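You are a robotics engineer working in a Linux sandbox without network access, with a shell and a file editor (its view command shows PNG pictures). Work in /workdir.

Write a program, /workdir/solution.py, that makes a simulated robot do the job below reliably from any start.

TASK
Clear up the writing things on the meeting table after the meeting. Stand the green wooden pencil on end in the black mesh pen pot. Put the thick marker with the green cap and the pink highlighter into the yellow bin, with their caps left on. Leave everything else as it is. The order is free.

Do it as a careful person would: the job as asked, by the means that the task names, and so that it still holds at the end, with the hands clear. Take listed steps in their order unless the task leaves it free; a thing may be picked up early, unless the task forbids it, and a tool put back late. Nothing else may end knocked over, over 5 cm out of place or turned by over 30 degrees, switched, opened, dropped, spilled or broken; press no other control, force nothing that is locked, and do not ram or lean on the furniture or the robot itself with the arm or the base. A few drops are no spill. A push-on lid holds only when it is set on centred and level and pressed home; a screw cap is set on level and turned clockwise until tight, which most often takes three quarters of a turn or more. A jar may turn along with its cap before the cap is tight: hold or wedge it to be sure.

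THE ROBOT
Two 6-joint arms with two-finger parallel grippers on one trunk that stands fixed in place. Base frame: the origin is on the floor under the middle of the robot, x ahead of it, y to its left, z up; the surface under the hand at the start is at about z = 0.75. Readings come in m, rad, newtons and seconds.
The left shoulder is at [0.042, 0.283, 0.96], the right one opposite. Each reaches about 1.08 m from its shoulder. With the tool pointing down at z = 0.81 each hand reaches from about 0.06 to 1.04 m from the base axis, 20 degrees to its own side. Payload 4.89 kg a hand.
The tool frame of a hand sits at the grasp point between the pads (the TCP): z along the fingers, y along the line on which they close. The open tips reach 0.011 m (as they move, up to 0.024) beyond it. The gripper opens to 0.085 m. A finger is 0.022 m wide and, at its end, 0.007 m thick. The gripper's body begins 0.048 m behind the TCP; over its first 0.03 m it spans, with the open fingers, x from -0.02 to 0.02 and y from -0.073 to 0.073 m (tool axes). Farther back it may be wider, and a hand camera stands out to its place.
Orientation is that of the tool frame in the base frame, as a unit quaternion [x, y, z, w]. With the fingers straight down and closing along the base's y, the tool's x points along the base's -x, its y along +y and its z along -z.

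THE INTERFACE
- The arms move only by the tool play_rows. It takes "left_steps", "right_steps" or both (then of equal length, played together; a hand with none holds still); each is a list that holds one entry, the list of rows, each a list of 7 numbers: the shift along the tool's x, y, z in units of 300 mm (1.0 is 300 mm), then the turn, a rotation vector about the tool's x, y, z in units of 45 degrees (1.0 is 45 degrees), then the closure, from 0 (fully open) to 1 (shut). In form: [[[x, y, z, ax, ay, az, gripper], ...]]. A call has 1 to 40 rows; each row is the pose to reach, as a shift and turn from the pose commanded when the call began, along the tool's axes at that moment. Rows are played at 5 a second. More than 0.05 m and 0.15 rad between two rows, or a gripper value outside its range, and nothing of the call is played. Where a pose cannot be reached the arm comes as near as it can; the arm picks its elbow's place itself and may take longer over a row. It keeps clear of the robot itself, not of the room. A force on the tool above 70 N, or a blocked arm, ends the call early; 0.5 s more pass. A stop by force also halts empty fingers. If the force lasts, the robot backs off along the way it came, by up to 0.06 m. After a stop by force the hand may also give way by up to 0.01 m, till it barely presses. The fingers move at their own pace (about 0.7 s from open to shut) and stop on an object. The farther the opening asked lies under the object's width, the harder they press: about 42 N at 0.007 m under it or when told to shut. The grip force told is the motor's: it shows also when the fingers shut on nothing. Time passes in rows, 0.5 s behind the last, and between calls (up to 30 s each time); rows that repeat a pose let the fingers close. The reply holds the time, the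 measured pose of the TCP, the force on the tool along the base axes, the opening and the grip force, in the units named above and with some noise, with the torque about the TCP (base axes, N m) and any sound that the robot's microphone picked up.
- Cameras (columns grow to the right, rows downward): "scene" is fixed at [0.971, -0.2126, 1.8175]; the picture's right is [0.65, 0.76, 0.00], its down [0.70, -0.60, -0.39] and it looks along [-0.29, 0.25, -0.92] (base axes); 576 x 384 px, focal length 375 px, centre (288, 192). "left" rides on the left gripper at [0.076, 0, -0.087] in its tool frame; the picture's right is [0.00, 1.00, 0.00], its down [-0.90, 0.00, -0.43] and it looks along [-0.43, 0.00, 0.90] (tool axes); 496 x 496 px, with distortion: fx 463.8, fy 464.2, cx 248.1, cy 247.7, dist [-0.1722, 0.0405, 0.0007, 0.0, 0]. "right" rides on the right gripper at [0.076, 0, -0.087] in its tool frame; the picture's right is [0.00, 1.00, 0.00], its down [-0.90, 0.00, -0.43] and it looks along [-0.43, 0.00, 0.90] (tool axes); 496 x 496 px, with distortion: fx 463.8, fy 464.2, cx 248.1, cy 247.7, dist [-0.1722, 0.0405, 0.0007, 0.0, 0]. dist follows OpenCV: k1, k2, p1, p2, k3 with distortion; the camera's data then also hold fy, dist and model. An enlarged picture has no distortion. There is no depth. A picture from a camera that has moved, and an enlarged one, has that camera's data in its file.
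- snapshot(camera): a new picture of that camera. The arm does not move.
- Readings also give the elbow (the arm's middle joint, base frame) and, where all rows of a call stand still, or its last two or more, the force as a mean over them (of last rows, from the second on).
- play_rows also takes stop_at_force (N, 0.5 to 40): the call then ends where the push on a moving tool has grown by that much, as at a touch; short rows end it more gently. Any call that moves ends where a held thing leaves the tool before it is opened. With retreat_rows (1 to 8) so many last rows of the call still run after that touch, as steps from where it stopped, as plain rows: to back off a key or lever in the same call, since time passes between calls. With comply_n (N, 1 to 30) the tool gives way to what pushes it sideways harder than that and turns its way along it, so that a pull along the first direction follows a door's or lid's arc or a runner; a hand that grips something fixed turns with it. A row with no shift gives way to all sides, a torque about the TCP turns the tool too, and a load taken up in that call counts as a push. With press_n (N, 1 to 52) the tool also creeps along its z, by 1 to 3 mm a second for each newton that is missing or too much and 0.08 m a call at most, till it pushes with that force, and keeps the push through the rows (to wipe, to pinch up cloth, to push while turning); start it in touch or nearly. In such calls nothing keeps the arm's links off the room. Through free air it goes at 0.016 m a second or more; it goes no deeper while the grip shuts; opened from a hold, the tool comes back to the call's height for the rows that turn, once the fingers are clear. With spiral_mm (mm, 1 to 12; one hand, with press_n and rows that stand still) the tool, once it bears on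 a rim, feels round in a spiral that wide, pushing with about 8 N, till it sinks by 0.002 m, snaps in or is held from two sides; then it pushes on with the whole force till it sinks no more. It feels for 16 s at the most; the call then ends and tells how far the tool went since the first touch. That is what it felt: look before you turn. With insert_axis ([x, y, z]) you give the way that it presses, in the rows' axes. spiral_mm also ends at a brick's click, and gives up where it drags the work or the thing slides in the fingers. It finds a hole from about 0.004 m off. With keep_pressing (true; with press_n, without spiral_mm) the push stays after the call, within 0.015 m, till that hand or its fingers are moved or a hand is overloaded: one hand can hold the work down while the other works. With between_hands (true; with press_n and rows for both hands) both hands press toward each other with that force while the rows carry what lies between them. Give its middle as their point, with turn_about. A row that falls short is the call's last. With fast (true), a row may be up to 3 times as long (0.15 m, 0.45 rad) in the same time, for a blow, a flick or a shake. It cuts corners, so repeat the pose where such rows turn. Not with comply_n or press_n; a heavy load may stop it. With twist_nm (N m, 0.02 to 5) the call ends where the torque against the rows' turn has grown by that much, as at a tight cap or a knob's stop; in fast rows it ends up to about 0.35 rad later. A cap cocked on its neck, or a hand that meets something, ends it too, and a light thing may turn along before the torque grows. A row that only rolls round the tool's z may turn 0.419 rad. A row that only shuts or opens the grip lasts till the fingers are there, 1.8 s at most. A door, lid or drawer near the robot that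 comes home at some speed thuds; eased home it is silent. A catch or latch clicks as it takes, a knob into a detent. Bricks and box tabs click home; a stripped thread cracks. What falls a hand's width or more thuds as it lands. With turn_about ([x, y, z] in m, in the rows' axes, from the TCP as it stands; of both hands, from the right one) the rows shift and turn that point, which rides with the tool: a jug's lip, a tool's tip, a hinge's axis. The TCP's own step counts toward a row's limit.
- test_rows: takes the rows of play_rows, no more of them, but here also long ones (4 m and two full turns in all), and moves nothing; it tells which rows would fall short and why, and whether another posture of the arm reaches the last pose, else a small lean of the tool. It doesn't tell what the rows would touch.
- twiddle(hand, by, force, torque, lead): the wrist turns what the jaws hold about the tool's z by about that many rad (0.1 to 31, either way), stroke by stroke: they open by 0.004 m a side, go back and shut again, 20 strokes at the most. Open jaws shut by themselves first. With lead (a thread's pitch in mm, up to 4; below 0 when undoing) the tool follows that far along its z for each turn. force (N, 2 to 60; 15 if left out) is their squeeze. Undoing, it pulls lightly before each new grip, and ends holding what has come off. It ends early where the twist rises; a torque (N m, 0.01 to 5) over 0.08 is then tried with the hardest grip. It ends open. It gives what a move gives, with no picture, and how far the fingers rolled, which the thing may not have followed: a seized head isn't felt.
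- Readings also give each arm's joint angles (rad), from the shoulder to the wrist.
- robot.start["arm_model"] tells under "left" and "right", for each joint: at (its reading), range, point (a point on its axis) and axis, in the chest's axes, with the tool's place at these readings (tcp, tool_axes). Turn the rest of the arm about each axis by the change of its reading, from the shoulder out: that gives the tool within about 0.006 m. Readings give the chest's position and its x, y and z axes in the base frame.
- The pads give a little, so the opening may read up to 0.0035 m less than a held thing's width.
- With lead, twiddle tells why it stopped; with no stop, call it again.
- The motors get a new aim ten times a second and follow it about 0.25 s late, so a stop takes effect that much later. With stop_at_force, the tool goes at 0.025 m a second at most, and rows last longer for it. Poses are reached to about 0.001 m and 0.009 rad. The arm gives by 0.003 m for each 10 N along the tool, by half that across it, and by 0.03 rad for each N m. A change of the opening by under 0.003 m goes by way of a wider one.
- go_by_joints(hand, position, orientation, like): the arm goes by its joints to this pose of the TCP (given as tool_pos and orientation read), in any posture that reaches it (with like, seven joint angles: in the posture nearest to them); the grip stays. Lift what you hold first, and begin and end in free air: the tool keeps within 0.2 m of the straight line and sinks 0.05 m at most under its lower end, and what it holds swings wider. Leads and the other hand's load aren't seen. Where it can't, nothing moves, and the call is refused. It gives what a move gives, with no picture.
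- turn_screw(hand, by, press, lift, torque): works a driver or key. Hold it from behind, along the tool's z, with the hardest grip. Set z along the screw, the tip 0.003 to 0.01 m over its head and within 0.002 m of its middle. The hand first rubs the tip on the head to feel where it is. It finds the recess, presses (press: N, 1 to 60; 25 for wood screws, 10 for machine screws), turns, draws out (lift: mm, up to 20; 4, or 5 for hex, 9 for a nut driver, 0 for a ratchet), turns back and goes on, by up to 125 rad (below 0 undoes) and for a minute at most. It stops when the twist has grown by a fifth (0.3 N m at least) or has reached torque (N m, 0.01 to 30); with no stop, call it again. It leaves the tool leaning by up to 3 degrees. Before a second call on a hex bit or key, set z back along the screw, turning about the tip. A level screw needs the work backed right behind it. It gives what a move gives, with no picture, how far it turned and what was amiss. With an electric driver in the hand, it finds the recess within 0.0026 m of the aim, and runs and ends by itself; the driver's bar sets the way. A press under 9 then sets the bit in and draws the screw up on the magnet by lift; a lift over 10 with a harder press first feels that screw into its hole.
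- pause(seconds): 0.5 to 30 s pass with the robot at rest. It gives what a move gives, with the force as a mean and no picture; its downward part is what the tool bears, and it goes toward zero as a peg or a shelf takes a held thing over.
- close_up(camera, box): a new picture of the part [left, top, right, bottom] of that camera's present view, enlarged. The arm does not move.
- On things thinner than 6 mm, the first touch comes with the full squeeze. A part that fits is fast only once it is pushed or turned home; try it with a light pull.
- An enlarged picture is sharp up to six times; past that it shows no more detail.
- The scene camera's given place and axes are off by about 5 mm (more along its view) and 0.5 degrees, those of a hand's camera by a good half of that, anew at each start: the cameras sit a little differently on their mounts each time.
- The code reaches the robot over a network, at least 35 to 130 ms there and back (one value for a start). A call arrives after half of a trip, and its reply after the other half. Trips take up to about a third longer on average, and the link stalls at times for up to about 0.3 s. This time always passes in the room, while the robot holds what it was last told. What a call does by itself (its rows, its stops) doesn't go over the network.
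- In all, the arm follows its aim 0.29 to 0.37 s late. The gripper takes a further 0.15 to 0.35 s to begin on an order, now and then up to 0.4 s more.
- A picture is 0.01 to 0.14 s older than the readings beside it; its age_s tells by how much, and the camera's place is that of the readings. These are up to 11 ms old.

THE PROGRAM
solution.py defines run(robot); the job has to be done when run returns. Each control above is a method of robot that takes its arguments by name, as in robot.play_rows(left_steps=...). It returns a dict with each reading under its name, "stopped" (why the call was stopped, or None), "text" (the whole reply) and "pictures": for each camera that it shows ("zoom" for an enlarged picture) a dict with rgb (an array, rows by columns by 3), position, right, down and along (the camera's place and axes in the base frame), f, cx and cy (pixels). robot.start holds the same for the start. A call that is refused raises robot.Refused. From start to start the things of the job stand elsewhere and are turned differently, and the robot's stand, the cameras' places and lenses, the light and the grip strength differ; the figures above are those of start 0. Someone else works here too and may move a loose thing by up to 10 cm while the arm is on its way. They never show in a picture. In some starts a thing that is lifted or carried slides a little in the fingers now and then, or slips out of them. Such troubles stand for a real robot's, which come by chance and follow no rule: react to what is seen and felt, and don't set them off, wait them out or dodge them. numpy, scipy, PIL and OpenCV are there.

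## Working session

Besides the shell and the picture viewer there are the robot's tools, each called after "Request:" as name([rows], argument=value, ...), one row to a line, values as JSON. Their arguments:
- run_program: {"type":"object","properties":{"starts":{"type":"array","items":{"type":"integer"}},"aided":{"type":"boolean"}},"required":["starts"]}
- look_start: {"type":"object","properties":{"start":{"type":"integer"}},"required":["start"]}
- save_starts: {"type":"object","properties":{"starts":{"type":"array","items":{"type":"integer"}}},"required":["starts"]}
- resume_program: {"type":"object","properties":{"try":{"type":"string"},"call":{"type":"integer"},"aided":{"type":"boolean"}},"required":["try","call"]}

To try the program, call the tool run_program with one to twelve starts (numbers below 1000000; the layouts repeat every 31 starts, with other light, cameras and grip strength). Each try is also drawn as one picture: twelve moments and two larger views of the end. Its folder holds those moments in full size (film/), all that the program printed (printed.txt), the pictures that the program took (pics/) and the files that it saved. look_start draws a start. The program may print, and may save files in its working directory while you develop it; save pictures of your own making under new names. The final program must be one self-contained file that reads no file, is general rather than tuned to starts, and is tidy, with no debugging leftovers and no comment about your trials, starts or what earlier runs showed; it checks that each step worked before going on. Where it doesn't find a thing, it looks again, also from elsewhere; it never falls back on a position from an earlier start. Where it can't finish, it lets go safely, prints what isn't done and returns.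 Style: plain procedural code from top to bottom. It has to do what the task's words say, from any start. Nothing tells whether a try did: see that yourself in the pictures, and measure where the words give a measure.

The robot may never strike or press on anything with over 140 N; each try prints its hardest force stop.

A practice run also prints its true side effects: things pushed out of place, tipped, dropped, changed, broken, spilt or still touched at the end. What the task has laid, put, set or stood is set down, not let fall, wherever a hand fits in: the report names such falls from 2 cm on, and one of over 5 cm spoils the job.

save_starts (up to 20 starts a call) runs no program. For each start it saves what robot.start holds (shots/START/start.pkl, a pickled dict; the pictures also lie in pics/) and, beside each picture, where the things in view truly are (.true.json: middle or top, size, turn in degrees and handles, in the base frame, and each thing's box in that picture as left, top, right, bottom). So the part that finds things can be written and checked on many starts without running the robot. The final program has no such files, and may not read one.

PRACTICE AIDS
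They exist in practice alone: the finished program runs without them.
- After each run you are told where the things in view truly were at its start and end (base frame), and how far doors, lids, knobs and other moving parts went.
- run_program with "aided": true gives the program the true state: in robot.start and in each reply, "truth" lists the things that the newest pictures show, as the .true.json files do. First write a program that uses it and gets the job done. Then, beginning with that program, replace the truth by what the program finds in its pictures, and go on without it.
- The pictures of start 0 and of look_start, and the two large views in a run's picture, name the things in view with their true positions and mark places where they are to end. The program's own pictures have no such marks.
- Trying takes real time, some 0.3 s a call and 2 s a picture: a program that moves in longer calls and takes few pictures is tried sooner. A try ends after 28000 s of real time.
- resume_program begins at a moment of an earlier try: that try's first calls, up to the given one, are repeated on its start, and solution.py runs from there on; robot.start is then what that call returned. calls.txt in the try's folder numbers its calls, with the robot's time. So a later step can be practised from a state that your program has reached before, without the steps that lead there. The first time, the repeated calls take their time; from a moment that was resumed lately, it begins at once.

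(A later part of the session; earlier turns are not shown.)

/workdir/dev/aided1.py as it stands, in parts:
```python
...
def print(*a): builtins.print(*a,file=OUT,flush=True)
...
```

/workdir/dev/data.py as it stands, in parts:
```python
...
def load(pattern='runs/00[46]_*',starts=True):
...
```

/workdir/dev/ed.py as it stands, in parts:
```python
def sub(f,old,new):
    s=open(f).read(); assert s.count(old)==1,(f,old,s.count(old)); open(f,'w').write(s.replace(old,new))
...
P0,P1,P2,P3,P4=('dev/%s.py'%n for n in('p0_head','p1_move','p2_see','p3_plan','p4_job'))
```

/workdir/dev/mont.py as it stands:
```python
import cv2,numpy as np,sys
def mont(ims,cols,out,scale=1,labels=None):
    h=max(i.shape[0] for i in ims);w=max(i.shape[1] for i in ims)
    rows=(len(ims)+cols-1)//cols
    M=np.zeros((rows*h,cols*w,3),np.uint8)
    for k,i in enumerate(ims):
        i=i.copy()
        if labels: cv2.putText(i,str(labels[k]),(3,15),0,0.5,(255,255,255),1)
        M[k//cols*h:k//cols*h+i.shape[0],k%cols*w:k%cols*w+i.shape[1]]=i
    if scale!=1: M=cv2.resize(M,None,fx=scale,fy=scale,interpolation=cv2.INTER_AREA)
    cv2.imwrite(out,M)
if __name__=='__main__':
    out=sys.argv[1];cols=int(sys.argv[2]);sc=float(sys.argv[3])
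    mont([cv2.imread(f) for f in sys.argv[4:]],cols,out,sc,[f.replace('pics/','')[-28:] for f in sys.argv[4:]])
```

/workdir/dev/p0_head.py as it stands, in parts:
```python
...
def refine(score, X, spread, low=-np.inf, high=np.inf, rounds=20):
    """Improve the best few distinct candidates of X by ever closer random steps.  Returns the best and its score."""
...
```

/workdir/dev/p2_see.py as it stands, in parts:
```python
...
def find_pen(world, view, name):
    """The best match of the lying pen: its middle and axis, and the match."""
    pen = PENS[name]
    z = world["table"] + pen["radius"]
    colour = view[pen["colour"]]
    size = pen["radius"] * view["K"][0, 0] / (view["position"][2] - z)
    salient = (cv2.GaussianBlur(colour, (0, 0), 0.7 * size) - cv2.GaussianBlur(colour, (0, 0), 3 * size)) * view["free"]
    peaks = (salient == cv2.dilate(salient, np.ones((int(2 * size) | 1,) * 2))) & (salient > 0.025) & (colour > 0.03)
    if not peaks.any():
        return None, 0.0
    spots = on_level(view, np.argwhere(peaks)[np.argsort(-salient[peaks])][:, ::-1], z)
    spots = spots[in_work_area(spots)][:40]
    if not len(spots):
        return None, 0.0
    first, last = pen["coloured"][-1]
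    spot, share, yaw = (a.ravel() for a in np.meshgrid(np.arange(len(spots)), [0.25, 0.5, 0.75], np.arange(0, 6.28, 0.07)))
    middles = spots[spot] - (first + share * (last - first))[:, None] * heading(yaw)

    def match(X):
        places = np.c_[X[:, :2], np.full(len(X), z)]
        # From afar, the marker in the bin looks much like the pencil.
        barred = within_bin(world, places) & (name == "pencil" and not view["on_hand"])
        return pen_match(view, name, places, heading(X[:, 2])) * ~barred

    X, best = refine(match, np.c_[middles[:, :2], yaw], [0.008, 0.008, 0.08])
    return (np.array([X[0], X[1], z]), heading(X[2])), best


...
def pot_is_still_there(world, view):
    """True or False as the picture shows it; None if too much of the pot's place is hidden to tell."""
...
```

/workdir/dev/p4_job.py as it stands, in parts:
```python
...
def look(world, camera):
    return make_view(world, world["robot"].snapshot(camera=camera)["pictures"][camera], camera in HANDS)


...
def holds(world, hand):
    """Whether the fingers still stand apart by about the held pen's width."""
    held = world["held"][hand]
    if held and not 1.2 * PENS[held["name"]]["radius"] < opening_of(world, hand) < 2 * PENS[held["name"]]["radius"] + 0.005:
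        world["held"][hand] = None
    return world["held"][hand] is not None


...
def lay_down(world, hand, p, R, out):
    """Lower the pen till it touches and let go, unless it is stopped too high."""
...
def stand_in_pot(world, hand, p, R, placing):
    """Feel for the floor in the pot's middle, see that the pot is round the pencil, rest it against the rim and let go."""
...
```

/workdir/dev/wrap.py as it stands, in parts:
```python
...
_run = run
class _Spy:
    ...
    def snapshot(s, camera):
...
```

```bash
cd /workdir; cat dev/p3_plan.py dev/p4_job.py; cat dev/wrap.py dev/mk.sh dev/ed.py
```

```text
# ---------------------------------------------------------------- planning

HOVER = 0.13        # the hand waits and looks this far from where it grips or lets go
EASY_GAP = 0.018    # a wider gap than this is no better
FAIR_MERIT = -0.008  # below this a pen is first shifted to a handier place on the table
LEAST_MERIT = -0.03  # below this a plan isn't tried


def jaw_opening(name, spare):
    return 2 * PENS[name]["radius"] + spare


def grasp_poses(world, name, X):
    """Tool poses that grip the lying pen, the finger tips just over what it lies on.

    X holds the place along the pen, the tool's pitch along it, and by its sign the camera's side.
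    Also returned: the pen's middle and axis in the tool frame.
    """
    middle, axis = world[name]
    place, pitch, flip = X.T
    R = turns("ZYX", np.arctan2(axis[1], axis[0]) + np.pi * (flip < 0), pitch, np.pi)
    depth = 0.024 * np.cos(pitch) + 0.011 * np.abs(np.sin(pitch))
    p = middle + place[:, None] * axis - 0.017 * R[:, :, 2]
    p[:, 2] = middle[2] - PENS[name]["radius"] + 0.0007 + depth
    back = np.swapaxes(R, 1, 2)
    return p, R, apply(back, middle - p), apply(back, axis)


def grasp_merit(world, hand, name, X):
    """Up to EASY_GAP for a grasp in reach and with room for the hand, below 0 for one that can't be made."""
    arm = world["arms"][hand]
    p, R = grasp_poses(world, name, X)[:2]
    out = unit(UP - R[:, :, 2])
    middles, radii = body_balls(arm, p, R, jaw_opening(name, 0.022))
    room = np.min([clearance(world, middles + d * out[:, None], radii, [name]) for d in (0, 0.03, 0.06, 0.1)], 0)
    upper = radii > 0.01
    low = (middles[:, upper, 2] - radii[upper]).min(1) - world["table"]
    far = np.maximum(out_of_reach(arm, p, R), out_of_reach(arm, p + HOVER * out, R))
    return np.minimum(np.minimum(room, low), EASY_GAP) - 3 * far


def tool_poses(pen_middle, pen_frame, held_middle, held_axis):
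    """Tool poses that put the held pen at these frames (x along the pen, y along the jaws)."""
    across = unit(np.array([0.0, 1.0, 0.0]) - held_axis[..., 1:2] * held_axis)
    across = across * np.where(np.cross(held_axis, across)[..., 2:] > 0, -1, 1)
    R = pen_frame @ np.stack([held_axis, across, np.cross(held_axis, across)], -2)
    return pen_middle - apply(R, held_middle), R


def place_limits(goal):
    """The ranges of the numbers that describe a placing; see place_poses."""
    if goal == "bin":
        return [-0.07, -0.06, -np.pi, -0.2, -0.9, 0.0, 0.0], [0.07, 0.06, np.pi, 0.2, 0.9, 0.022, 1.0]
    if goal == "pot":
        return [-np.pi, 0.0, -np.pi], [np.pi, 0.2, np.pi]
    return [0.62, -0.3, -np.pi], [0.82, 0.3, np.pi]


def place_poses(world, name, goal, held_middle, held_axis, X):
    """Tool poses that set the pen down, the way out from each, and what speaks against each (in metres).

    bin:   X holds the pen's place in the bin, its yaw, tilt and roll, its height and the slant of the way out.
    pot:   X holds the way the pencil leans, its lean and its roll.
    table: X holds the pen's place and yaw.
    """
    pen = PENS[name]
    if goal == "bin":
        x, y, yaw, tilt, roll, gap, slant = X.T
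        fall = gap + pen["length"] / 2 * np.abs(np.sin(tilt))
        middle = np.c_[x, y, BIN_FLOOR + pen["radius"] + fall] @ turns("ZYX", world["bin"][2], 0, 0).T
        middle += [*world["bin"][:2], world["table"]]
        p, R = tool_poses(middle, turns("ZYX", world["bin"][2] + yaw, tilt, roll), held_middle, held_axis)
        out = unit((1 - slant[:, None]) * UP - slant[:, None] * R[:, :, 2])
        return p, R, out, 0.3 * fall + 1.5 * np.maximum(fall - 0.013, 0)
    if goal == "pot":
        way, lean, roll = X.T
        frame = turns("ZYX", way, lean - np.pi / 2, roll)
        middle = [*world["pot"], world["table"] + POT_FLOOR] + pen["length"] / 2 * frame[:, :, 0]
        top_first = np.where(dot(held_middle, held_axis) < 0, 1, -1)[..., None]
        p, R = tool_poses(middle, frame, held_middle, held_axis * top_first)
        cost = 0.03 * np.abs(lean - 0.14) + 0.01 * (1 + R[:, 2, 2]) + 0.01 * np.maximum(-R[:, 2, 0], 0)
        return p, R, np.tile(UP, (len(X), 1)), cost - 0.002
    x, y, yaw = X.T
    middle = np.c_[x, y, np.full(len(X), world["table"] + pen["radius"] + 0.001)]
    p, R = tool_poses(middle, turns("ZYX", yaw, 0, 0), held_middle, held_axis)
    room = clearance(world, *pen_balls(name, middle, heading(yaw)), [name])
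    cost = 0.02 * np.hypot(x - 0.68, y) + 0.2 * np.maximum(0.07 - room, 0)
    return p, R, unit(UP - R[:, :, 2]), cost


def place_merit(world, hand, name, goal, held_middle, held_axis, X):
    """Like grasp_merit, for a placing with the pen held in this way."""
    arm = world["arms"][hand]
    p, R, out, cost = place_poses(world, name, goal, held_middle, held_axis, X)
    middles, radii = body_balls(arm, p, R, jaw_opening(name, 0.010))
    floor = world["table"] + (BIN_FLOOR if goal == "bin" else -0.002)
    sunk = np.maximum(floor - (middles[..., 2] - radii).min(1), 0)
    if goal != "pot":
        pen, pen_radii = pen_balls(name, p + apply(R, held_middle), apply(R, held_axis))
        middles, radii = np.concatenate([middles, pen], 1), np.r_[radii, pen_radii]
    room = np.min([clearance(world, middles + d * out[:, None], radii, [name])
                   for d in (0, 0.02, 0.04, 0.06, 0.08, 0.1)], 0)
    far = np.maximum(out_of_reach(arm, p, R), out_of_reach(arm, p + HOVER * out, R))
    return np.minimum(room, EASY_GAP) - 3 * (far + sunk) - cost


def plan_grasp(world, hand, name, goal):
    """The best grasp for taking the pen to the goal: its numbers, followed by those of the placing, and its merit."""
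    def merit(X):
        held = grasp_poses(world, name, X[:, :3])[2:]
        placing = place_merit(world, hand, name, goal, *held, X[:, 3:])
        taking = grasp_merit(world, hand, name, X[:, :3])
        liking = 0.006 * X[:, 1] ** 2 + 0.04 * np.abs(X[:, 0]) + 0.002 * (goal == "pot") * (X[:, 0] < 0)
        return np.minimum(taking, placing) + 0.2 * (np.maximum(taking, placing) - EASY_GAP) - liking

    near, far = PENS[name]["grip"]
    stretches = [(near, far)]
    if name == "pencil":
        stretches = [(near, far), (-far, -near)] if goal == "pot" else [(-far, far)]
    low, high = place_limits(goal)
    plans = [search(merit, [a, -0.55, flip, *low], [b, 0.55, flip, *high]) for a, b in stretches for flip in (-1, 1)]
    return max(plans, key=lambda plan: plan[1])


def plan_place(world, hand, goal, first=None):
    """The best placing of what the hand holds: its numbers, the tool's pose, the way out and the merit."""
    held = world["held"][hand]
    grip = held["name"], goal, held["middle"], held["axis"]

    def merit(X):
        change = 0 if first is None else 0.002 * np.minimum(np.linalg.norm(X - first, axis=1), 1)
        return place_merit(world, hand, *grip, X) - change

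    X, best = search(merit, *place_limits(goal), first)
    p, R, out, _ = place_poses(world, *grip, X[None])
    return X, p[0], R[0], out[0], best


def plan_view(world, hand, target, distance):
    """A pose near the present one from which the hand's camera looks steeply down on the target, or None."""
    arm = world["arms"][hand]
    place, along = world["mounts"][hand]
    p0, R0 = pose_of(world, hand)
    roll0 = roll_of(arm, p0, R0)

    def poses(X):
        z = unit(np.c_[X[:, :2], -np.ones(len(X))])
        R = turns("ZYX", X[:, 2], 0, np.pi)
        x = unit(R[:, :, 0] - z * dot(z, R[:, :, 0])[:, None])
        R = np.stack([x, np.cross(z, x), z], -1)
        aim = unit(along + [0.1, 0, 0])
        return target - apply(R, place + distance * aim), R, apply(R, aim)

    def merit(X):
        p, R, sight = poses(X)
        cramped = np.maximum(0.04 - room_along(world, hand, p, R), 0) + np.maximum(world["table"] + 0.15 - p[:, 2], 0)
        return (-100 * (out_of_reach(arm, p, R) + cramped) - 3 * (1 + sight[:, 2]) - (1 + R[:, 2, 2])
                - 0.08 * np.abs(roll_of(arm, p, R) - roll0))

    X, best = search(merit, [-1, -1, -np.pi], [1, 1, np.pi])
    p, R, _ = poses(X[None])
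    return (p[0], R[0]) if best > -2.5 else None



# ---------------------------------------------------------------- looking

def look(world, camera):
    return make_view(world, world["robot"].snapshot(camera=camera)["pictures"][camera], camera in HANDS)


def look_down_at(world, hand, target, distance):
    """A picture of the hand's camera from above the target, or from where it is if it can't get there."""
    if not world["held"][hand]:
        world["opening"][hand] = FULL_OPENING
    pose = plan_view(world, hand, target, distance)
    if pose is not None:
        travel(world, hand, *pose)
    return look(world, hand)


def hand_near(world, spot):
    """The hand on this spot's side, with the other one out of its way."""
    hand, other = HANDS if spot[1] > 0 else HANDS[::-1]
    park(world, other)
    return hand


def survey(world):
    """Note where the scene camera shows the things, with both hands out of its way.

    A pen that was put away stays as it was noted, unless it shows lying somewhere else.
    """
    for hand in HANDS:
        park(world, hand)
    view = look(world, "scene")
    for name in ("bin", "pot", *PENS):
        found = find(world, view, name)
        if name in world["done"]:
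            goal = world[PENS[name]["goal"]]
            if found is None or goal is None or np.linalg.norm(found[0][:2] - goal[:2]) < 0.14:
                continue
            world["done"].remove(name)
        world[name] = found


def inspect(world, name, hand=None):
    """Measure a thing's place from right above, following it if it was moved.  Returns the picture, or None."""
    for _ in range(3):
        if world[name] is None:
            return None
        expected = spot_of(world, name)
        looker = hand or hand_near(world, expected)
        view = look_down_at(world, looker, expected, 0.36)
        world[name] = find(world, view, name)
        if world[name] is None:
            park(world, looker)
            world[name] = find(world, look(world, "scene"), name)
        elif np.linalg.norm(spot_of(world, name) - expected) < 0.04:
            return view
    world[name] = None
    return None


def seek(world, name):
    """Search the table with the hands' cameras for a thing that the scene camera doesn't show."""
    for x, y in SEARCH_SPOTS:
        spot = np.array([x, y, world["table"]])
        world[name] = find(world, look_down_at(world, hand_near(world, spot), spot, 0.5), name)
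        if inspect(world, name):
            return True
    return False


def is_home(world, hand, name):
    """Look whether the pen lies in the bin or stands in the pot, whichever is its goal."""
    goal = PENS[name]["goal"]
    view = inspect(world, goal, hand)
    if view is None:
        return False
    if goal == "bin":
        home = shows_in_bin(world, view, name)
        if home:
            world[name] = find(world, view, name)
        return home
    side = 0.08 * view["axes"][:, 0]
    views = [look_down_at(world, hand, spot_of(world, "pot") + way * side, 0.42) for way in (-1, 1)]
    standing = find_standing_pencil(world, views)
    world[name] = standing or world[name]
    return standing is not None


# ---------------------------------------------------------------- taking and setting down

def holds(world, hand):
    """Whether the fingers still stand apart by about the held pen's width."""
    held = world["held"][hand]
    if held and not 1.2 * PENS[held["name"]]["radius"] < opening_of(world, hand) < 2 * PENS[held["name"]]["radius"] + 0.005:
        world["held"][hand] = None
    return world["held"][hand] is not None


def grasp_pose(world, name, grasp):
    """The tool's pose for a grasp, and the way out from it."""
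    p, R = grasp_poses(world, name, grasp[None])[:2]
    return p[0], R[0], unit(UP - R[0, :, 2])


def come_over_pen(world, hand, name, grasp):
    """Bring the open fingers close over the pen, lined up by sight.  False if it no longer lies as planned for."""
    p, R, out = grasp_pose(world, name, grasp)
    world["opening"][hand] = FULL_OPENING
    travel(world, hand, p + HOVER * out, R)
    middle, axis = world[name]
    found = find(world, look(world, hand), name)
    if found is None or np.linalg.norm(found[0] - middle) > 0.022 or found[1] @ axis < np.cos(0.2):
        return False
    # This slanting view tells the place across the pen well, but not that along it.
    world[name] = found[0] + found[1] * dot(middle - found[0], found[1]), found[1]
    p, R, out = grasp_pose(world, name, grasp)
    world["opening"][hand] = jaw_opening(name, 0.022)
    move_straight(world, hand, p + HOVER * out, R)
    if not move_gently(world, hand, p + 0.04 * out, R) and pen_is_still_there(world, look(world, hand), name):
        return True
    move_straight(world, hand, p + HOVER * out, R)
    return False


def pick_up(world, hand, name, grasp):
    """Feel down to what the pen lies on, grip it just above that and lift it."""
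    p, R, out = grasp_pose(world, name, grasp)
    if not move_gently(world, hand, p + 0.005 * out, R):
        move_gently(world, hand, p - 0.012 * UP, R, step=0.0015)
    touch = pose_of(world, hand)[0]
    growth = tip_reach(2 * PENS[name]["radius"]) - tip_reach(world["opening"][hand])
    move_straight(world, hand, touch + (0.0007 + growth) * UP, R)
    if touch[2] < p[2] + 0.01:
        set_opening(world, hand, 0.0)
        tcp, turned = pose_of(world, hand)
        middle, axis = world[name]
        middle = middle + (tcp[2] - p[2]) * UP
        world["held"][hand] = dict(name=name, middle=turned.T @ (middle - tcp) * [1, 0, 1], axis=turned.T @ axis)
        world[name] = None
    if not holds(world, hand):
        set_opening(world, hand, jaw_opening(name, 0.022))
    move_straight(world, hand, p + HOVER * out, R, step=0.02)
    return holds(world, hand)


def let_go(world, hand, out):
    """Open just enough to free the pen, note where it was left, and draw the hand out."""
    held = world["held"][hand]
    p, R = pose_of(world, hand)
    set_opening(world, hand, jaw_opening(held["name"], 0.010))
    world["held"][hand], world[held["name"]] = None, (p + R @ held["middle"], R @ held["axis"])
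    if move_gently(world, hand, p + HOVER * out, R) > 0.01:
        move_straight(world, hand, pose_of(world, hand)[0] + HOVER * UP, step=0.01, comply_n=3)


def lay_down(world, hand, p, R, out):
    """Lower the pen till it touches and let go, unless it is stopped too high."""
    if move_gently(world, hand, p, R) > 0.022 or not holds(world, hand):
        return False
    if world["now"]["stopped"]:
        move_straight(world, hand, pose_of(world, hand)[0] + 0.003 * UP)
    let_go(world, hand, out)
    return True


def stand_in_pot(world, hand, p, R, placing):
    """Feel for the floor in the pot's middle, see that the pot is round the pencil, rest it against the rim and let go."""
    way, lean, _ = placing
    if move_gently(world, hand, p + 0.02 * UP, R) > 0.01:
        return False
    move_gently(world, hand, p - 0.02 * UP, R, step=0.002)
    floor = pose_of(world, hand)[0]
    move_straight(world, hand, floor + 0.008 * UP, R)
    if not (holds(world, hand) and any(pot_is_still_there(world, look(world, camera)) for camera in (hand, "scene"))):
        return False
    floor += heading(way) * (POT_RADIUS - 0.007 - (POT_HEIGHT - POT_FLOOR) * np.tan(lean))
    move_gently(world, hand, floor + 0.008 * UP, R)
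    move_gently(world, hand, floor - 0.006 * UP, R, step=0.002)
    if not holds(world, hand):
        return False
    let_go(world, hand, -R[:, 2])
    return True


def set_down(world, hand, goal, placing=None):
    """Carry the held pen to its goal and leave it there.  Where that fails, the hand comes up and measures the goal anew."""
    for attempt in range(4):
        if attempt and goal != "table" and not inspect(world, goal, hand):
            return False
        if not holds(world, hand):
            return False
        placing, p, R, out, merit = plan_place(world, hand, goal, placing)
        if merit < LEAST_MERIT and goal != "table":
            return False
        arrived = travel(world, hand, p + HOVER * out, R)
        if not holds(world, hand):
            return False
        if (not arrived or (goal == "bin" and not bin_is_still_there(world, look(world, hand)))
                or (goal == "pot" and not attempt and pot_is_still_there(world, look(world, "scene")) is False)):
            continue
        if stand_in_pot(world, hand, p, R, placing) if goal == "pot" else lay_down(world, hand, p, R, out):
            return True
        move_gently(world, hand, p + HOVER * out, R)
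        if not holds(world, hand):
            return False
    return False


# ---------------------------------------------------------------- the job

def best_plan(world, name, goal):
    """The hand that can take the pen to the goal best, its plan and the merit.  A hand rather keeps to its own side."""
    side = np.clip(spot_of(world, name)[1] + (0 if goal == "table" else world[goal][1]), -0.2, 0.2)
    plans = [(hand, *plan_grasp(world, hand, name, goal)) for hand in HANDS]
    return max(plans, key=lambda plan: plan[2] + 0.01 * side * world["arms"][plan[0]]["side"])


def clear_away(world, name):
    """One attempt at one pen.  True if it is then seen at its goal."""
    goal = PENS[name]["goal"]
    if not (inspect(world, goal) or seek(world, goal)):
        return False
    if not inspect(world, name) or np.linalg.norm(spot_of(world, name)[:2] - world[goal][:2]) < 0.1:
        if is_home(world, hand_near(world, world[goal]), name):
            return True
        if world[goal] is None or (world[name] is None and not seek(world, name)):
            return False
    other = "pot" if goal == "bin" else "bin"
    if world[other] is None:
        seek(world, other)
    elif min(np.linalg.norm(spot_of(world, other) - spot_of(world, thing)) for thing in (name, goal)) < 0.25:
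        inspect(world, other)

    hand, plan, merit = best_plan(world, name, goal)
    if merit < FAIR_MERIT and name not in world["shifted"]:
        shift = best_plan(world, name, "table")
        if shift[2] > merit + 0.01:
            world["shifted"].add(name)
            goal, (hand, plan, merit) = "table", shift
    if merit < LEAST_MERIT:
        return False
    park(world, HANDS[1 - HANDS.index(hand)])
    if not (come_over_pen(world, hand, name, plan[:3]) and pick_up(world, hand, name, plan[:3])):
        return False
    return set_down(world, hand, goal, plan[3:]) and goal != "table" and is_home(world, hand, name)


def empty_hands(world):
    """Lay whatever a hand still holds on a free part of the table."""
    for hand in HANDS:
        if holds(world, hand):
            set_down(world, hand, "table")


def run(robot):
    start = robot.start
    world = dict(robot=robot, now=start, table=TABLE_GUESS, done=set(), shifted=set(), mounts={},
                 arms={hand: arm_geometry(start, hand) for hand in HANDS}, held=dict.fromkeys(HANDS),
                 opening=dict.fromkeys(HANDS, FULL_OPENING), **dict.fromkeys(("bin", "pot", *PENS)))
    for hand in HANDS:
        p, R = pose_of(world, hand)
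        camera = start["pictures"][hand]
        world["mounts"][hand] = R.T @ (camera["position"] - p), R.T @ camera["along"]

    attempts = dict.fromkeys(PENS, 0)
    while True:
        try:
            empty_hands(world)
            survey(world)
            waiting = [name for name in PENS if name not in world["done"] and attempts[name] < MOST_ATTEMPTS]
            if not waiting:
                break
            name = min(waiting, key=lambda pen: attempts[pen] // 3)
            attempts[name] += 1
            if clear_away(world, name):
                world["done"].add(name)
        except robot.Refused as refusal:
            print("A move was refused:", refusal)
            break

    for name in PENS:
        if name not in world["done"]:
            print(f"Not done: the {name} is not seen in the {PENS[name]['goal']}.")


# ---- development wrapper: logs calls and truth; the program itself sees no truth
import pickle, time, sys, traceback
_run = run
class _Spy:
    def __init__(s, robot):
        s.r = robot; s.Refused = robot.Refused; s.start = {k: v for k, v in robot.start.items() if k != 'truth'}
        s.log = []; s.out = open('log.txt', 'w'); s.n = 0; s.T = {}
        s.note(robot.start.get('truth'))
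    def p(s, *a): print(*a, file=s.out, flush=True)
    def note(s, truth):
        for t in truth or []:
            o = s.T.get(t['name'])
            if o and t['name'] in ('parts bin', 'pen pot') and (np.linalg.norm(np.subtract(o['centre'], t['centre'])) > 0.0025 or abs(o['yaw'] - t['yaw']) > 3):
                s.p('      TRUTH moved', t['name'], o['centre'], o['yaw'], '->', t['centre'], t['yaw'], t.get('tilt'))
            s.T[t['name']] = t
    def stack(s):
        f = sys._getframe(2); names = []
        while f and f.f_code.co_name != 'run':
            names.append(f.f_code.co_name); w = f.f_locals.get('world'); s.w = w if w is not None else getattr(s, 'w', None); f = f.f_back
        return '<'.join(n for n in names if n not in ('play', 'look', 'clear_away', 'g', 'move_straight', 'look_down_at'))
    def play_rows(s, **k):
        tag = s.stack(); r = s.r.play_rows(**k); s.n += 1
        h = 'left' if 'left_steps' in k else 'right'
        s.p(s.n, 't', r['t'], h[0], tag, len(k[h + '_steps'][0]), r[h + '_tool_pos'], 'F', r[h + '_force'], 'o', r[h + '_opening'], (r['stopped'] or '')[:110].replace('the force on the tool changed by as much as was asked; the commanded pose now lies on the row','TOUCH'), *[(q, r[q]) for q in r if 'sound' in q or 'heard' in q])
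        return {q: v for q, v in r.items() if q != 'truth'}
    def snapshot(s, camera):
        tag = s.stack(); r = s.r.snapshot(camera=camera); s.n += 1; w = s.w
        s.p(s.n, 'SNAP', camera, tag); s.note(r.get('truth'))
        names = {'marker': 'whiteboard marker', 'highlighter': 'highlighter', 'pencil': 'pencil'}
        for h in HANDS:
            held = w['held'][h]
            t = {t['name']: t for t in r.get('truth') or []}.get(names[held['name']]) if held else None
            if t:
                p, R = pose_of(w, h); d = R.T @ (t['centre'] - p) - held['middle'] + (0.0045 if held['name'] != 'pencil' else 0) * held['axis']
                s.p('      INHAND', held['name'], 'along %.1f' % (1e3 * d @ held['axis']), 'off', np.round(1e3 * (d - held['axis'] * (d @ held['axis'])), 1), 'tilt', t['tilt'], 'model %.0f' % np.degrees(np.arccos(abs((R @ held['axis'])[2]))))
        s.log.append(dict(tag=tag, n=s.n, cam=camera, pic=r['pictures'][camera], truth=r.get('truth'), now={k: v for k, v in w['now'].items() if k not in ('pictures', 'truth', 'text')}, held=dict(w['held']),
                          world={k: w[k] for k in ('bin', 'pot', *PENS)}))
        return {q: v for q, v in r.items() if q != 'truth'}
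def _fmt(v):
    if isinstance(v, np.ndarray): return str(np.round(v, 3).tolist()) if v.size < 12 else '..'
    if isinstance(v, (tuple, list)): return '(' + ', '.join(_fmt(x) for x in v) + ')'
    if isinstance(v, dict): return '{..}'
    if isinstance(v, float): return '%.4f' % v
    return str(v)
def run(robot):
    spy = _Spy(robot); G = globals()
    def traced(name):
        f = G[name]
        def g(*a, **k):
            r = f(*a, **k); spy.p('   >', name, *[x for x in a if isinstance(x, str)], '=', _fmt(r)); return r
        G[name] = g
    for name in ('find_pen', 'find_bin', 'find_pot', 'bin_is_still_there', 'pot_is_still_there', 'pen_is_still_there', 'shows_in_bin', 'find_standing_pencil', 'see_held', 'best_plan', 'plan_place', 'come_over_pen', 'pick_up', 'set_down', 'is_home', 'seek', 'inspect', 'clear_away'):
        if name in G: traced(name)
    try:
        _run(spy)
    except Exception:
        spy.p(traceback.format_exc()); raise
    finally:
        pickle.dump(spy.log, open('log.pkl', 'wb'))
cd /workdir
cat dev/p0_head.py dev/p1_move.py dev/p2_see.py dev/p3_plan.py dev/p4_job.py > solution.py
[ "$1" = dev ] && cat dev/wrap.py >> solution.py
python3 -m py_compile solution.py && wc -l solution.py
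def sub(f,old,new):
    s=open(f).read(); assert s.count(old)==1,(f,old,s.count(old)); open(f,'w').write(s.replace(old,new))
def between(f,a,b,new):
    s=open(f).read(); i=s.index(a); j=s.index(b,i) if b else len(s); open(f,'w').write(s[:i]+new+s[j:])
P0,P1,P2,P3,P4=('dev/%s.py'%n for n in('p0_head','p1_move','p2_see','p3_plan','p4_job'))
```

```bash
cd /workdir; sed -n 100,185p runs/010_start43/log.txt | cut -c1-230
```

```text
   > find_bin = ([0.964, 0.031, 1.529], 1.0000)
   > find_pot = ([0.777, -0.327], 0.7939)
   > find_pen marker = (([0.969, 0.003, 0.758], [-0.688, -0.725, 0.0]), 0.5752)
   > find_pen highlighter = (([0.976, 0.037, 0.758], [-0.665, -0.747, 0.0]), 0.8699)
   > find_pen pencil = (([0.752, -0.024, 0.754], [-0.342, 0.94, 0.0]), 0.7093)
52 t 156.6 r travel<inspect 12 [0.7971, -0.3291, 1.0555] F [0.3, 0.0, 0.5] o 0.0853 
53 SNAP right inspect
   > find_pot = ([0.771, -0.339], 0.8954)
   > inspect pot = {..}
54 t 160.2 r travel<inspect 12 [0.7618, -0.0235, 1.0095] F [-0.3, 0.6, -0.4] o 0.0853 
55 SNAP right inspect
   > find_pen pencil = (([0.749, -0.035, 0.754], [-0.338, 0.941, 0.0]), 0.8926)
   > inspect pencil = {..}
56 t 165.1 r travel<park<hand_near<inspect 19 [0.5085, -0.4191, 1.1588] F [-0.5, 0.6, -0.4] o 0.0853 
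57 t 170.6 l travel<inspect 23 [0.9258, 0.0686, 1.0509] F [-0.6, -0.4, -0.1] o 0.0852 
58 SNAP left inspect
   > find_bin = ([0.962, 0.029, 1.526], 1.0000)
   > inspect bin = {..}
   > best_plan pencil pot = (right, [0.037, 0.55, 1.0, 0.21, 0.14, 0.003], 0.0131)
59 t 185.2 l travel<park 23 [0.5101, 0.4188, 1.159] F [0.4, 0.0, 0.4] o 0.0852 
60 t 190.3 r travel<come_over_pen 22 [0.7237, 0.0395, 0.9039] F [-0.4, -0.6, -0.3] o 0.0853 
61 SNAP right come_over_pen
   > find_pen pencil = (([0.756, -0.054, 0.754], [0.339, -0.941, 0.0]), 0.6066)
   > come_over_pen right pencil = False
   > clear_away pencil = False
62 t 195.7 r travel<park<survey 22 [0.5104, -0.42, 1.1584] F [0.2, -0.4, 0.8] o 0.0853 
63 SNAP scene survey
   > find_bin = ([0.964, 0.031, 1.53], 1.0000)
   > find_pot = ([0.777, -0.327], 0.7930)
   > find_pen marker = (([0.969, 0.003, 0.758], [-0.69, -0.724, 0.0]), 0.5693)
   > find_pen highlighter = (([0.976, 0.037, 0.758], [-0.666, -0.746, 0.0]), 0.8696)
   > find_pen pencil = (([0.752, -0.025, 0.754], [-0.342, 0.94, 0.0]), 0.7170)
64 t 201.0 r travel<inspect 12 [0.7955, -0.3295, 1.0552] F [0.5, 0.5, 0.0] o 0.0853 
65 SNAP right inspect
   > find_pot = ([0.771, -0.339], 0.8925)
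   > inspect pot = {..}
66 t 204.8 r travel<inspect 12 [0.761, -0.0249, 1.0102] F [-0.5, 0.2, -0.6] o 0.0853 
67 SNAP right inspect
   > find_pen pencil = (([0.749, -0.036, 0.754], [-0.344, 0.939, 0.0]), 0.8789)
   > inspect pencil = {..}
68 t 209.8 r travel<park<hand_near<inspect 19 [0.5097, -0.4214, 1.1602] F [0.0, 0.5, 0.1] o 0.0853 
69 t 215.2 l travel<inspect 23 [0.9233, 0.0657, 1.0486] F [-1.0, 0.3, -0.5] o 0.0852 
70 SNAP left inspect
   > find_bin = ([0.962, 0.029, 1.525], 1.0000)
   > inspect bin = {..}
   > best_plan pencil pot = (right, [0.037, 0.55, 1.0, 0.21, 0.14, 0.003], 0.0131)
71 t 230.6 l travel<park 23 [0.5091, 0.4189, 1.1598] F [0.3, -0.2, -0.9] o 0.0852 
72 t 235.8 r travel<come_over_pen 22 [0.7227, 0.0398, 0.8996] F [-0.5, -0.6, -0.6] o 0.0853 
73 SNAP right come_over_pen
   > find_pen pencil = (([0.755, -0.051, 0.754], [0.337, -0.942, 0.0]), 0.6412)
   > come_over_pen right pencil = False
   > clear_away pencil = False
74 t 241.2 r travel<park<survey 22 [0.5088, -0.42, 1.1614] F [0.1, -0.7, -0.9] o 0.0853 
75 SNAP scene survey
   > find_bin = ([0.964, 0.031, 1.53], 1.0000)
   > find_pot = ([0.777, -0.327], 0.7938)
   > find_pen marker = (([0.968, 0.003, 0.758], [-0.69, -0.724, 0.0]), 0.5687)
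   > find_pen highlighter = (([0.976, 0.037, 0.758], [-0.666, -0.746, 0.0]), 0.8697)
   > find_pen pencil = (([0.751, -0.021, 0.754], [-0.343, 0.939, 0.0]), 0.7048)
76 t 246.9 r travel<inspect 12 [0.7963, -0.3271, 1.0555] F [-0.3, -0.5, 0.6] o 0.0853 
77 SNAP right inspect
   > find_pot = ([0.771, -0.34], 0.8978)
   > inspect pot = {..}
78 t 250.4 r travel<inspect 12 [0.7604, -0.0227, 1.0087] F [-0.6, 0.2, -0.9] o 0.0853 
79 SNAP right inspect
   > find_pen pencil = (([0.749, -0.036, 0.754], [-0.339, 0.941, 0.0]), 0.8843)
   > inspect pencil = {..}
80 t 255.5 r travel<park<hand_near<inspect 19 [0.5102, -0.4195, 1.1618] F [-0.3, -0.3, 0.1] o 0.0853 
81 t 261.0 l travel<inspect 23 [0.9255, 0.0676, 1.0493] F [0.1, -0.9, -0.5] o 0.0852 
82 SNAP left inspect
   > find_bin = ([0.962, 0.03, 1.526], 1.0000)
   > inspect bin = {..}
   > best_plan pencil pot = (right, [0.037, 0.55, 1.0, 0.21, 0.14, 0.003], 0.0131)
83 t 275.4 l travel<park 23 [0.5093, 0.4169, 1.1596] F [-1.0, 0.4, -0.3] o 0.0852 
84 t 280.6 r travel<come_over_pen 22 [0.7237, 0.041, 0.9016] F [-0.2, 0.0, -0.2] o 0.0853 
85 SNAP right come_over_pen
   > find_pen pencil = (([0.746, -0.027, 0.754], [-0.337, 0.942, 0.0]), 0.7647)
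86 t 282.4 r come_over_pen 1 [0.7221, 0.0405, 0.9015] F [0.2, 0.1, 0.2] o 0.0296 
87 t 286.8 r move_gently<come_over_pen 18 [0.73, 0.0174, 0.8171] F [-0.6, 0.5, -0.3] o 0.0296 
88 SNAP right come_over_pen
   > pen_is_still_there pencil = True
   > come_over_pen right pencil = True
89 t 289.2 r move_gently<pick_up 8 [0.7329, 0.0094, 0.7809] F [0.6, 0.2, 0.2] o 0.0296 
90 t 291.3 r move_gently<pick_up 11 [0.7334, 0.0082, 0.7757] F [-0.2, -0.8, 1.0] o 0.0296 stopped in row 7 (right hand): the force on the tool changed by as much as was asked; the commanded pose now l
91 t 292.2 r pick_up 1 [0.7333, 0.0082, 0.7769] F [0.0, 0.2, 0.0] o 0.0296 
92 t 294.4 r set_opening<pick_up 4 [0.7333, 0.0082, 0.7769] F [0.3, 0.0, -0.1] o 0.0083 
```

```bash
cd /workdir; cat dev/sum.py dev/sh.py; ls runs | tail -30
```

```text
import sys,re,pickle,numpy as np
for d in sys.argv[1:]:
    L=open(d+'/log.txt').read().splitlines(); print('==',d)
    plans=[re.sub(r'\[.*\]','',l.strip()[12:]) for l in L if '> best_plan' in l]; print('  ',' | '.join(plans))
    for i,l in enumerate(L):
        odd=False
        if l.startswith('   >') and (l.endswith('False') or l.endswith('None')): odd=True
        if 'TRUTH' in l:
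            v=[np.array(eval(x)) for x in re.findall(r'\[[^\]]*\]',l)]; odd=np.linalg.norm(v[0]-v[1])>0.007
        if 'INHAND' in l:
            al=float(re.search(r'along (\S+)',l)[1]); off=np.array(re.search(r'\[(.*)\]',l)[1].split(),float); t,m=map(float,re.search(r'tilt (\S+) model (\S+)',l).groups())
            odd=abs(al)>10 or np.abs(off).max()>3 or abs(min(t,180-t)-m)>3
        if 'stopped' in l and not any(k in l for k in('move_gently<pick_up','move_gently<lay_down','move_gently<stand_in_pot')): odd=True
        if 'Traceback' in l or 'Error' in l or 'sound' in l: odd=True
        if odd: print('    ',i,l.strip()[:230])
    T={}
    for e in pickle.load(open(d+'/log.pkl','rb')): T.update({t['name']:t for t in e['truth'] or []})
    if 'pencil' in T:
        print('   END pencil off pot %.3f z %.3f tilt %s'%(np.linalg.norm(np.subtract(T['pencil']['centre'],T['pen pot']['centre'])[:2]),T['pencil']['centre'][2],T['pencil']['tilt']),'| pens z',T['whiteboard marker']['centre'][2],T['highlighter']['centre'][2])
# usage: sh.py cols scale run:n,n run:n ...
import sys,pickle; sys.path.insert(0,'dev')
from mont import mont
ims=[];lab=[]
for a in sys.argv[3:]:
    run,ns=a.split(':'); L={e['n']:e for e in pickle.load(open(f'runs/{run}/log.pkl','rb'))}
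    for n in ns.split(','):
        e=L[int(n)]; ims.append(e['pic']['rgb'][...,::-1].copy()); lab.append(f"{run} {n} {e['tag'][:28]}")
mont(ims,int(sys.argv[1]),'dev/m1.png',float(sys.argv[2]),lab)
006_start10
006_start11
006_start12
006_start3
006_start5
006_start7
006_start8
006_start9
007_start31
007_start34
008_start31
008_start34
009_start31
009_start34
009_start36
009_start37
009_start38
009_start39
010_start32
010_start33
010_start35
010_start40
010_start41
010_start42
010_start43
010_start44
010_start45
010_start46
010_start47
010_start48
```

```bash
cd /workdir; python3 dev/sh.py 2 1.3 010_start43:55,61,73,85 && echo ok
```

```text
ok
```

View /workdir/dev/m1.png

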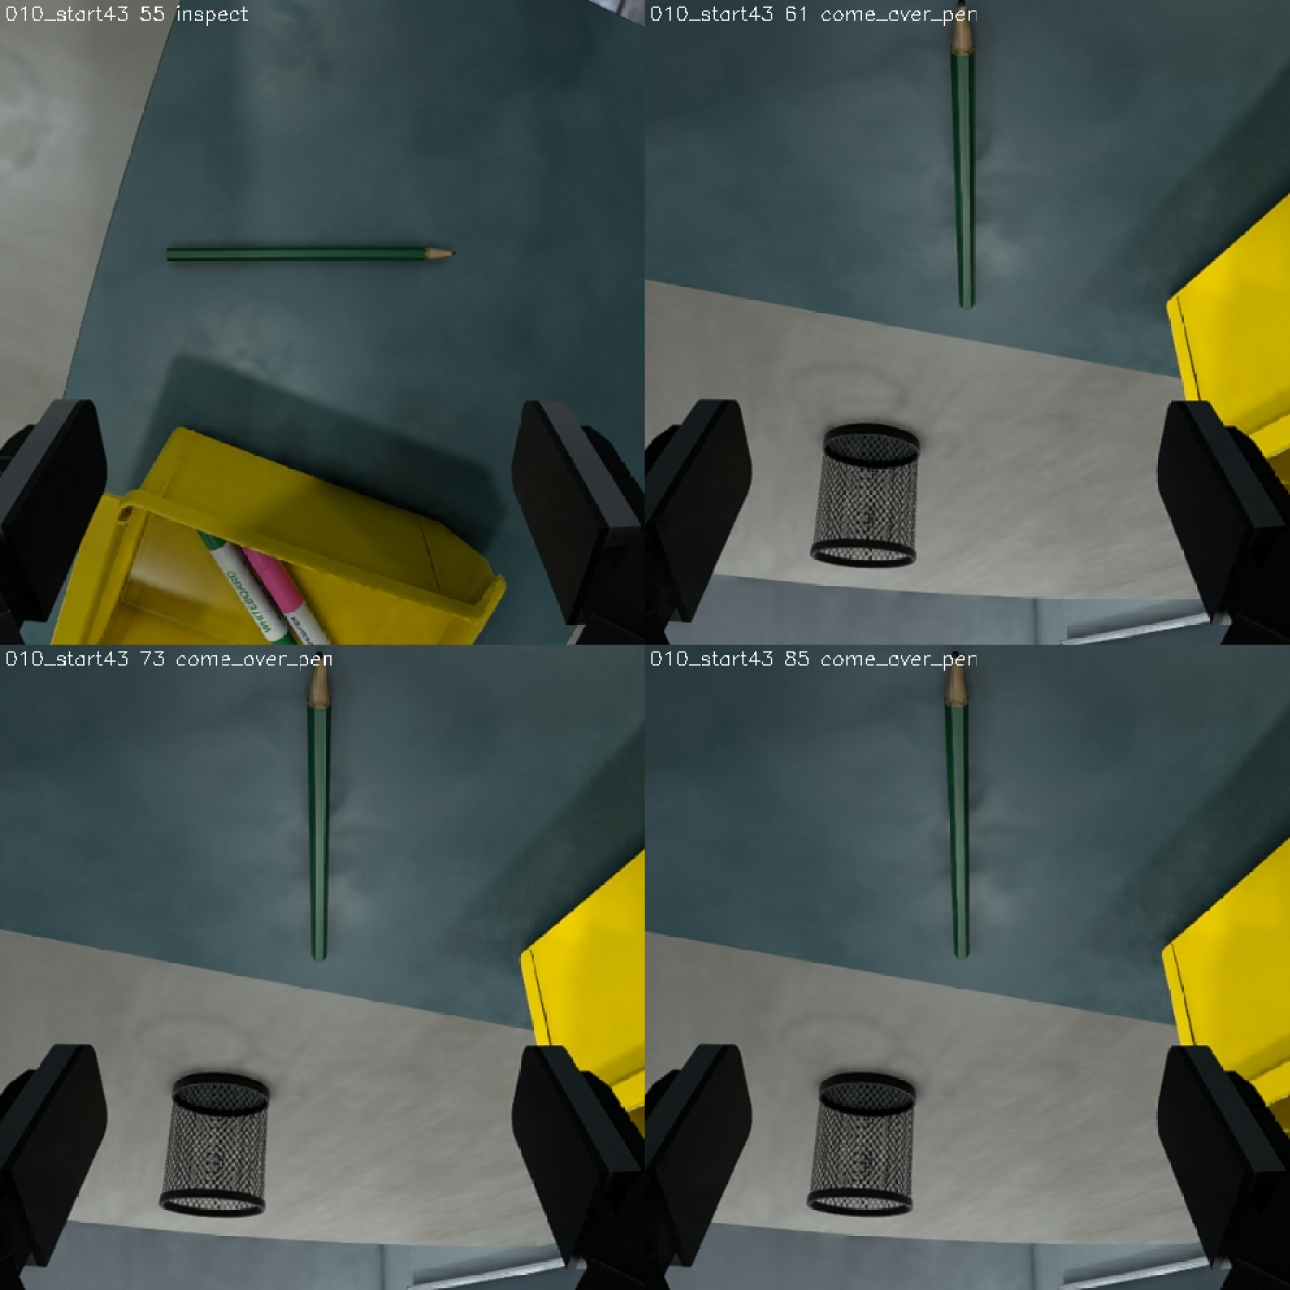

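```bash
cd /workdir; ls shots | wc -l; python3 - <<'E'
import json,glob,numpy as np,collections
Z=collections.defaultdict(list)
for f in sorted(glob.glob('shots/*/pics/*scene.true.json')):
    d=json.load(open(f)); d=d['things'] if isinstance(d,dict) and 'things' in d else d
    for t in d: Z[t['name']].append(t.get('centre') or t.get('top'))
for k,v in Z.items():
    v=np.array(v,float); print(k,len(v),v.min(0),v.max(0))
E
grep -h "move_gently<pick_up" runs/010_*/log.txt | grep stopped | wc -l; grep -h INHAND runs/010_*/log.txt runs/009_*/log.txt | awk '{print $2,$4,$6,$7,$8,$9,$10,$11,$12,$13}' | sort | awk 'NR%4==0' | head -30
```

```text
20
whiteboard marker 20 [0.819 0.232 0.759] [0.869 0.332 0.759]
parts bin 20 [ 0.893 -0.128  0.805] [1.002 0.09  0.805]
pencil 20 [ 0.7   -0.131  0.754] [ 0.75  -0.031  0.754]
pen pot 20 [ 0.65  -0.471  0.799] [ 0.888 -0.047  0.799]
highlighter 20 [0.719 0.072 0.759] [0.769 0.172 0.759]
highlighter cap 7 [0.743 0.023 0.759] [0.743 0.123 0.759]
marker cap 5 [0.843 0.183 0.759] [0.843 0.283 0.759]
36
highlighter -4.0 [ 0.2 0.2 -1.1] tilt 87 model 87
highlighter 1.9 [ 0. -0.4 -0.9] tilt 90 model 90
highlighter 3.0 [-0. 0.4 -0.3] tilt 98 model 82 
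highlighter 4.9 [-0. 0.1 0. ] tilt 97 model 83
marker -1.1 [ 0.2 -0.3 -0.4] tilt 90 model 90
marker -3.9 [-0. -0.4 0. ] tilt 90 model 90
marker 0.7 [ 0.1 -0.2 -0.3] tilt 86 model 86
marker 1.8 [ 0.3 -0.1 -1.4] tilt 93 model 90
marker 5.7 [ 0. 0.5 -0. ] tilt 96 model
pencil -0.6 [ 0.1 -0.1 0.2] tilt 8 model 8
pencil -1.5 [0.6 0.3 1. ] tilt 8 model 8
pencil -12.0 [0.1 0.8 0.1] tilt 8 model 8 
pencil -2.2 [-0.1 0.2 -0.1] tilt 8 model 8 
pencil -4.1 [ 0.4 -0.9 0.6] tilt 8 model 8
pencil 0.1 [-0.3 -0.1 -0.5] tilt 8 model 8 
pencil 0.9 [-0.2 -0.1 -0.3] tilt 8 model 8 
pencil 1.8 [ 0.4 -0.3 0.6] tilt 8 model 8
pencil 2.9 [-0. 0.5 -0. ] tilt 8 model 8
```

```bash
cd /workdir; python3 - <<'E'
exec(open('dev/ed.py').read())
sub(P2,'''    X, best = refine(match, np.c_[middles[:, :2], yaw], [0.008, 0.008, 0.08])
''','''    X = np.c_[middles[:, :2], yaw]
    if world[name] is not None:
        middle, axis = world[name]
        X = np.vstack([X, [*middle[:2], np.arctan2(axis[1], axis[0])]])
    X, best = refine(match, X, [0.008, 0.008, 0.08])
''')
sub(P4,'''def stand_in_pot(world, hand, p, R, placing):
    """Feel for the floor in the pot's middle, see that the pot is round the pencil, rest it against the rim and let go."""
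''','''def stand_in_pot(world, hand, p, R, placing, just_seen):
    """Feel for the floor in the pot's middle, see that the pot is there, lean the pencil on the rim and let go."""
''')
sub(P4,'''    if not (holds(world, hand) and any(pot_is_still_there(world, look(world, camera)) for camera in (hand, "scene"))):
        return False
''','''    there = pot_is_still_there(world, look(world, hand))
    if not there:
        there = pot_is_still_there(world, look(world, "scene")) or (just_seen and there is None)
    if not (there and holds(world, hand)):
        return False
''')
sub(P4,'''        if stand_in_pot(world, hand, p, R, placing) if goal == "pot" else lay_down(world, hand, p, R, out):
''','''        if stand_in_pot(world, hand, p, R, placing, attempt > 0) if goal == "pot" else lay_down(world, hand, p, R, out):
''')
sub('dev/wrap.py','''    try:
        _run(spy)''','''    sip = G['stand_in_pot']
    def stand_in_pot_(world, hand, *a):
        spy.snapshot(camera=hand); return sip(world, hand, *a)
    G['stand_in_pot'] = stand_in_pot_
    try:
        _run(spy)''')
E
bash dev/mk.sh dev
```

```text
1114 solution.py
```

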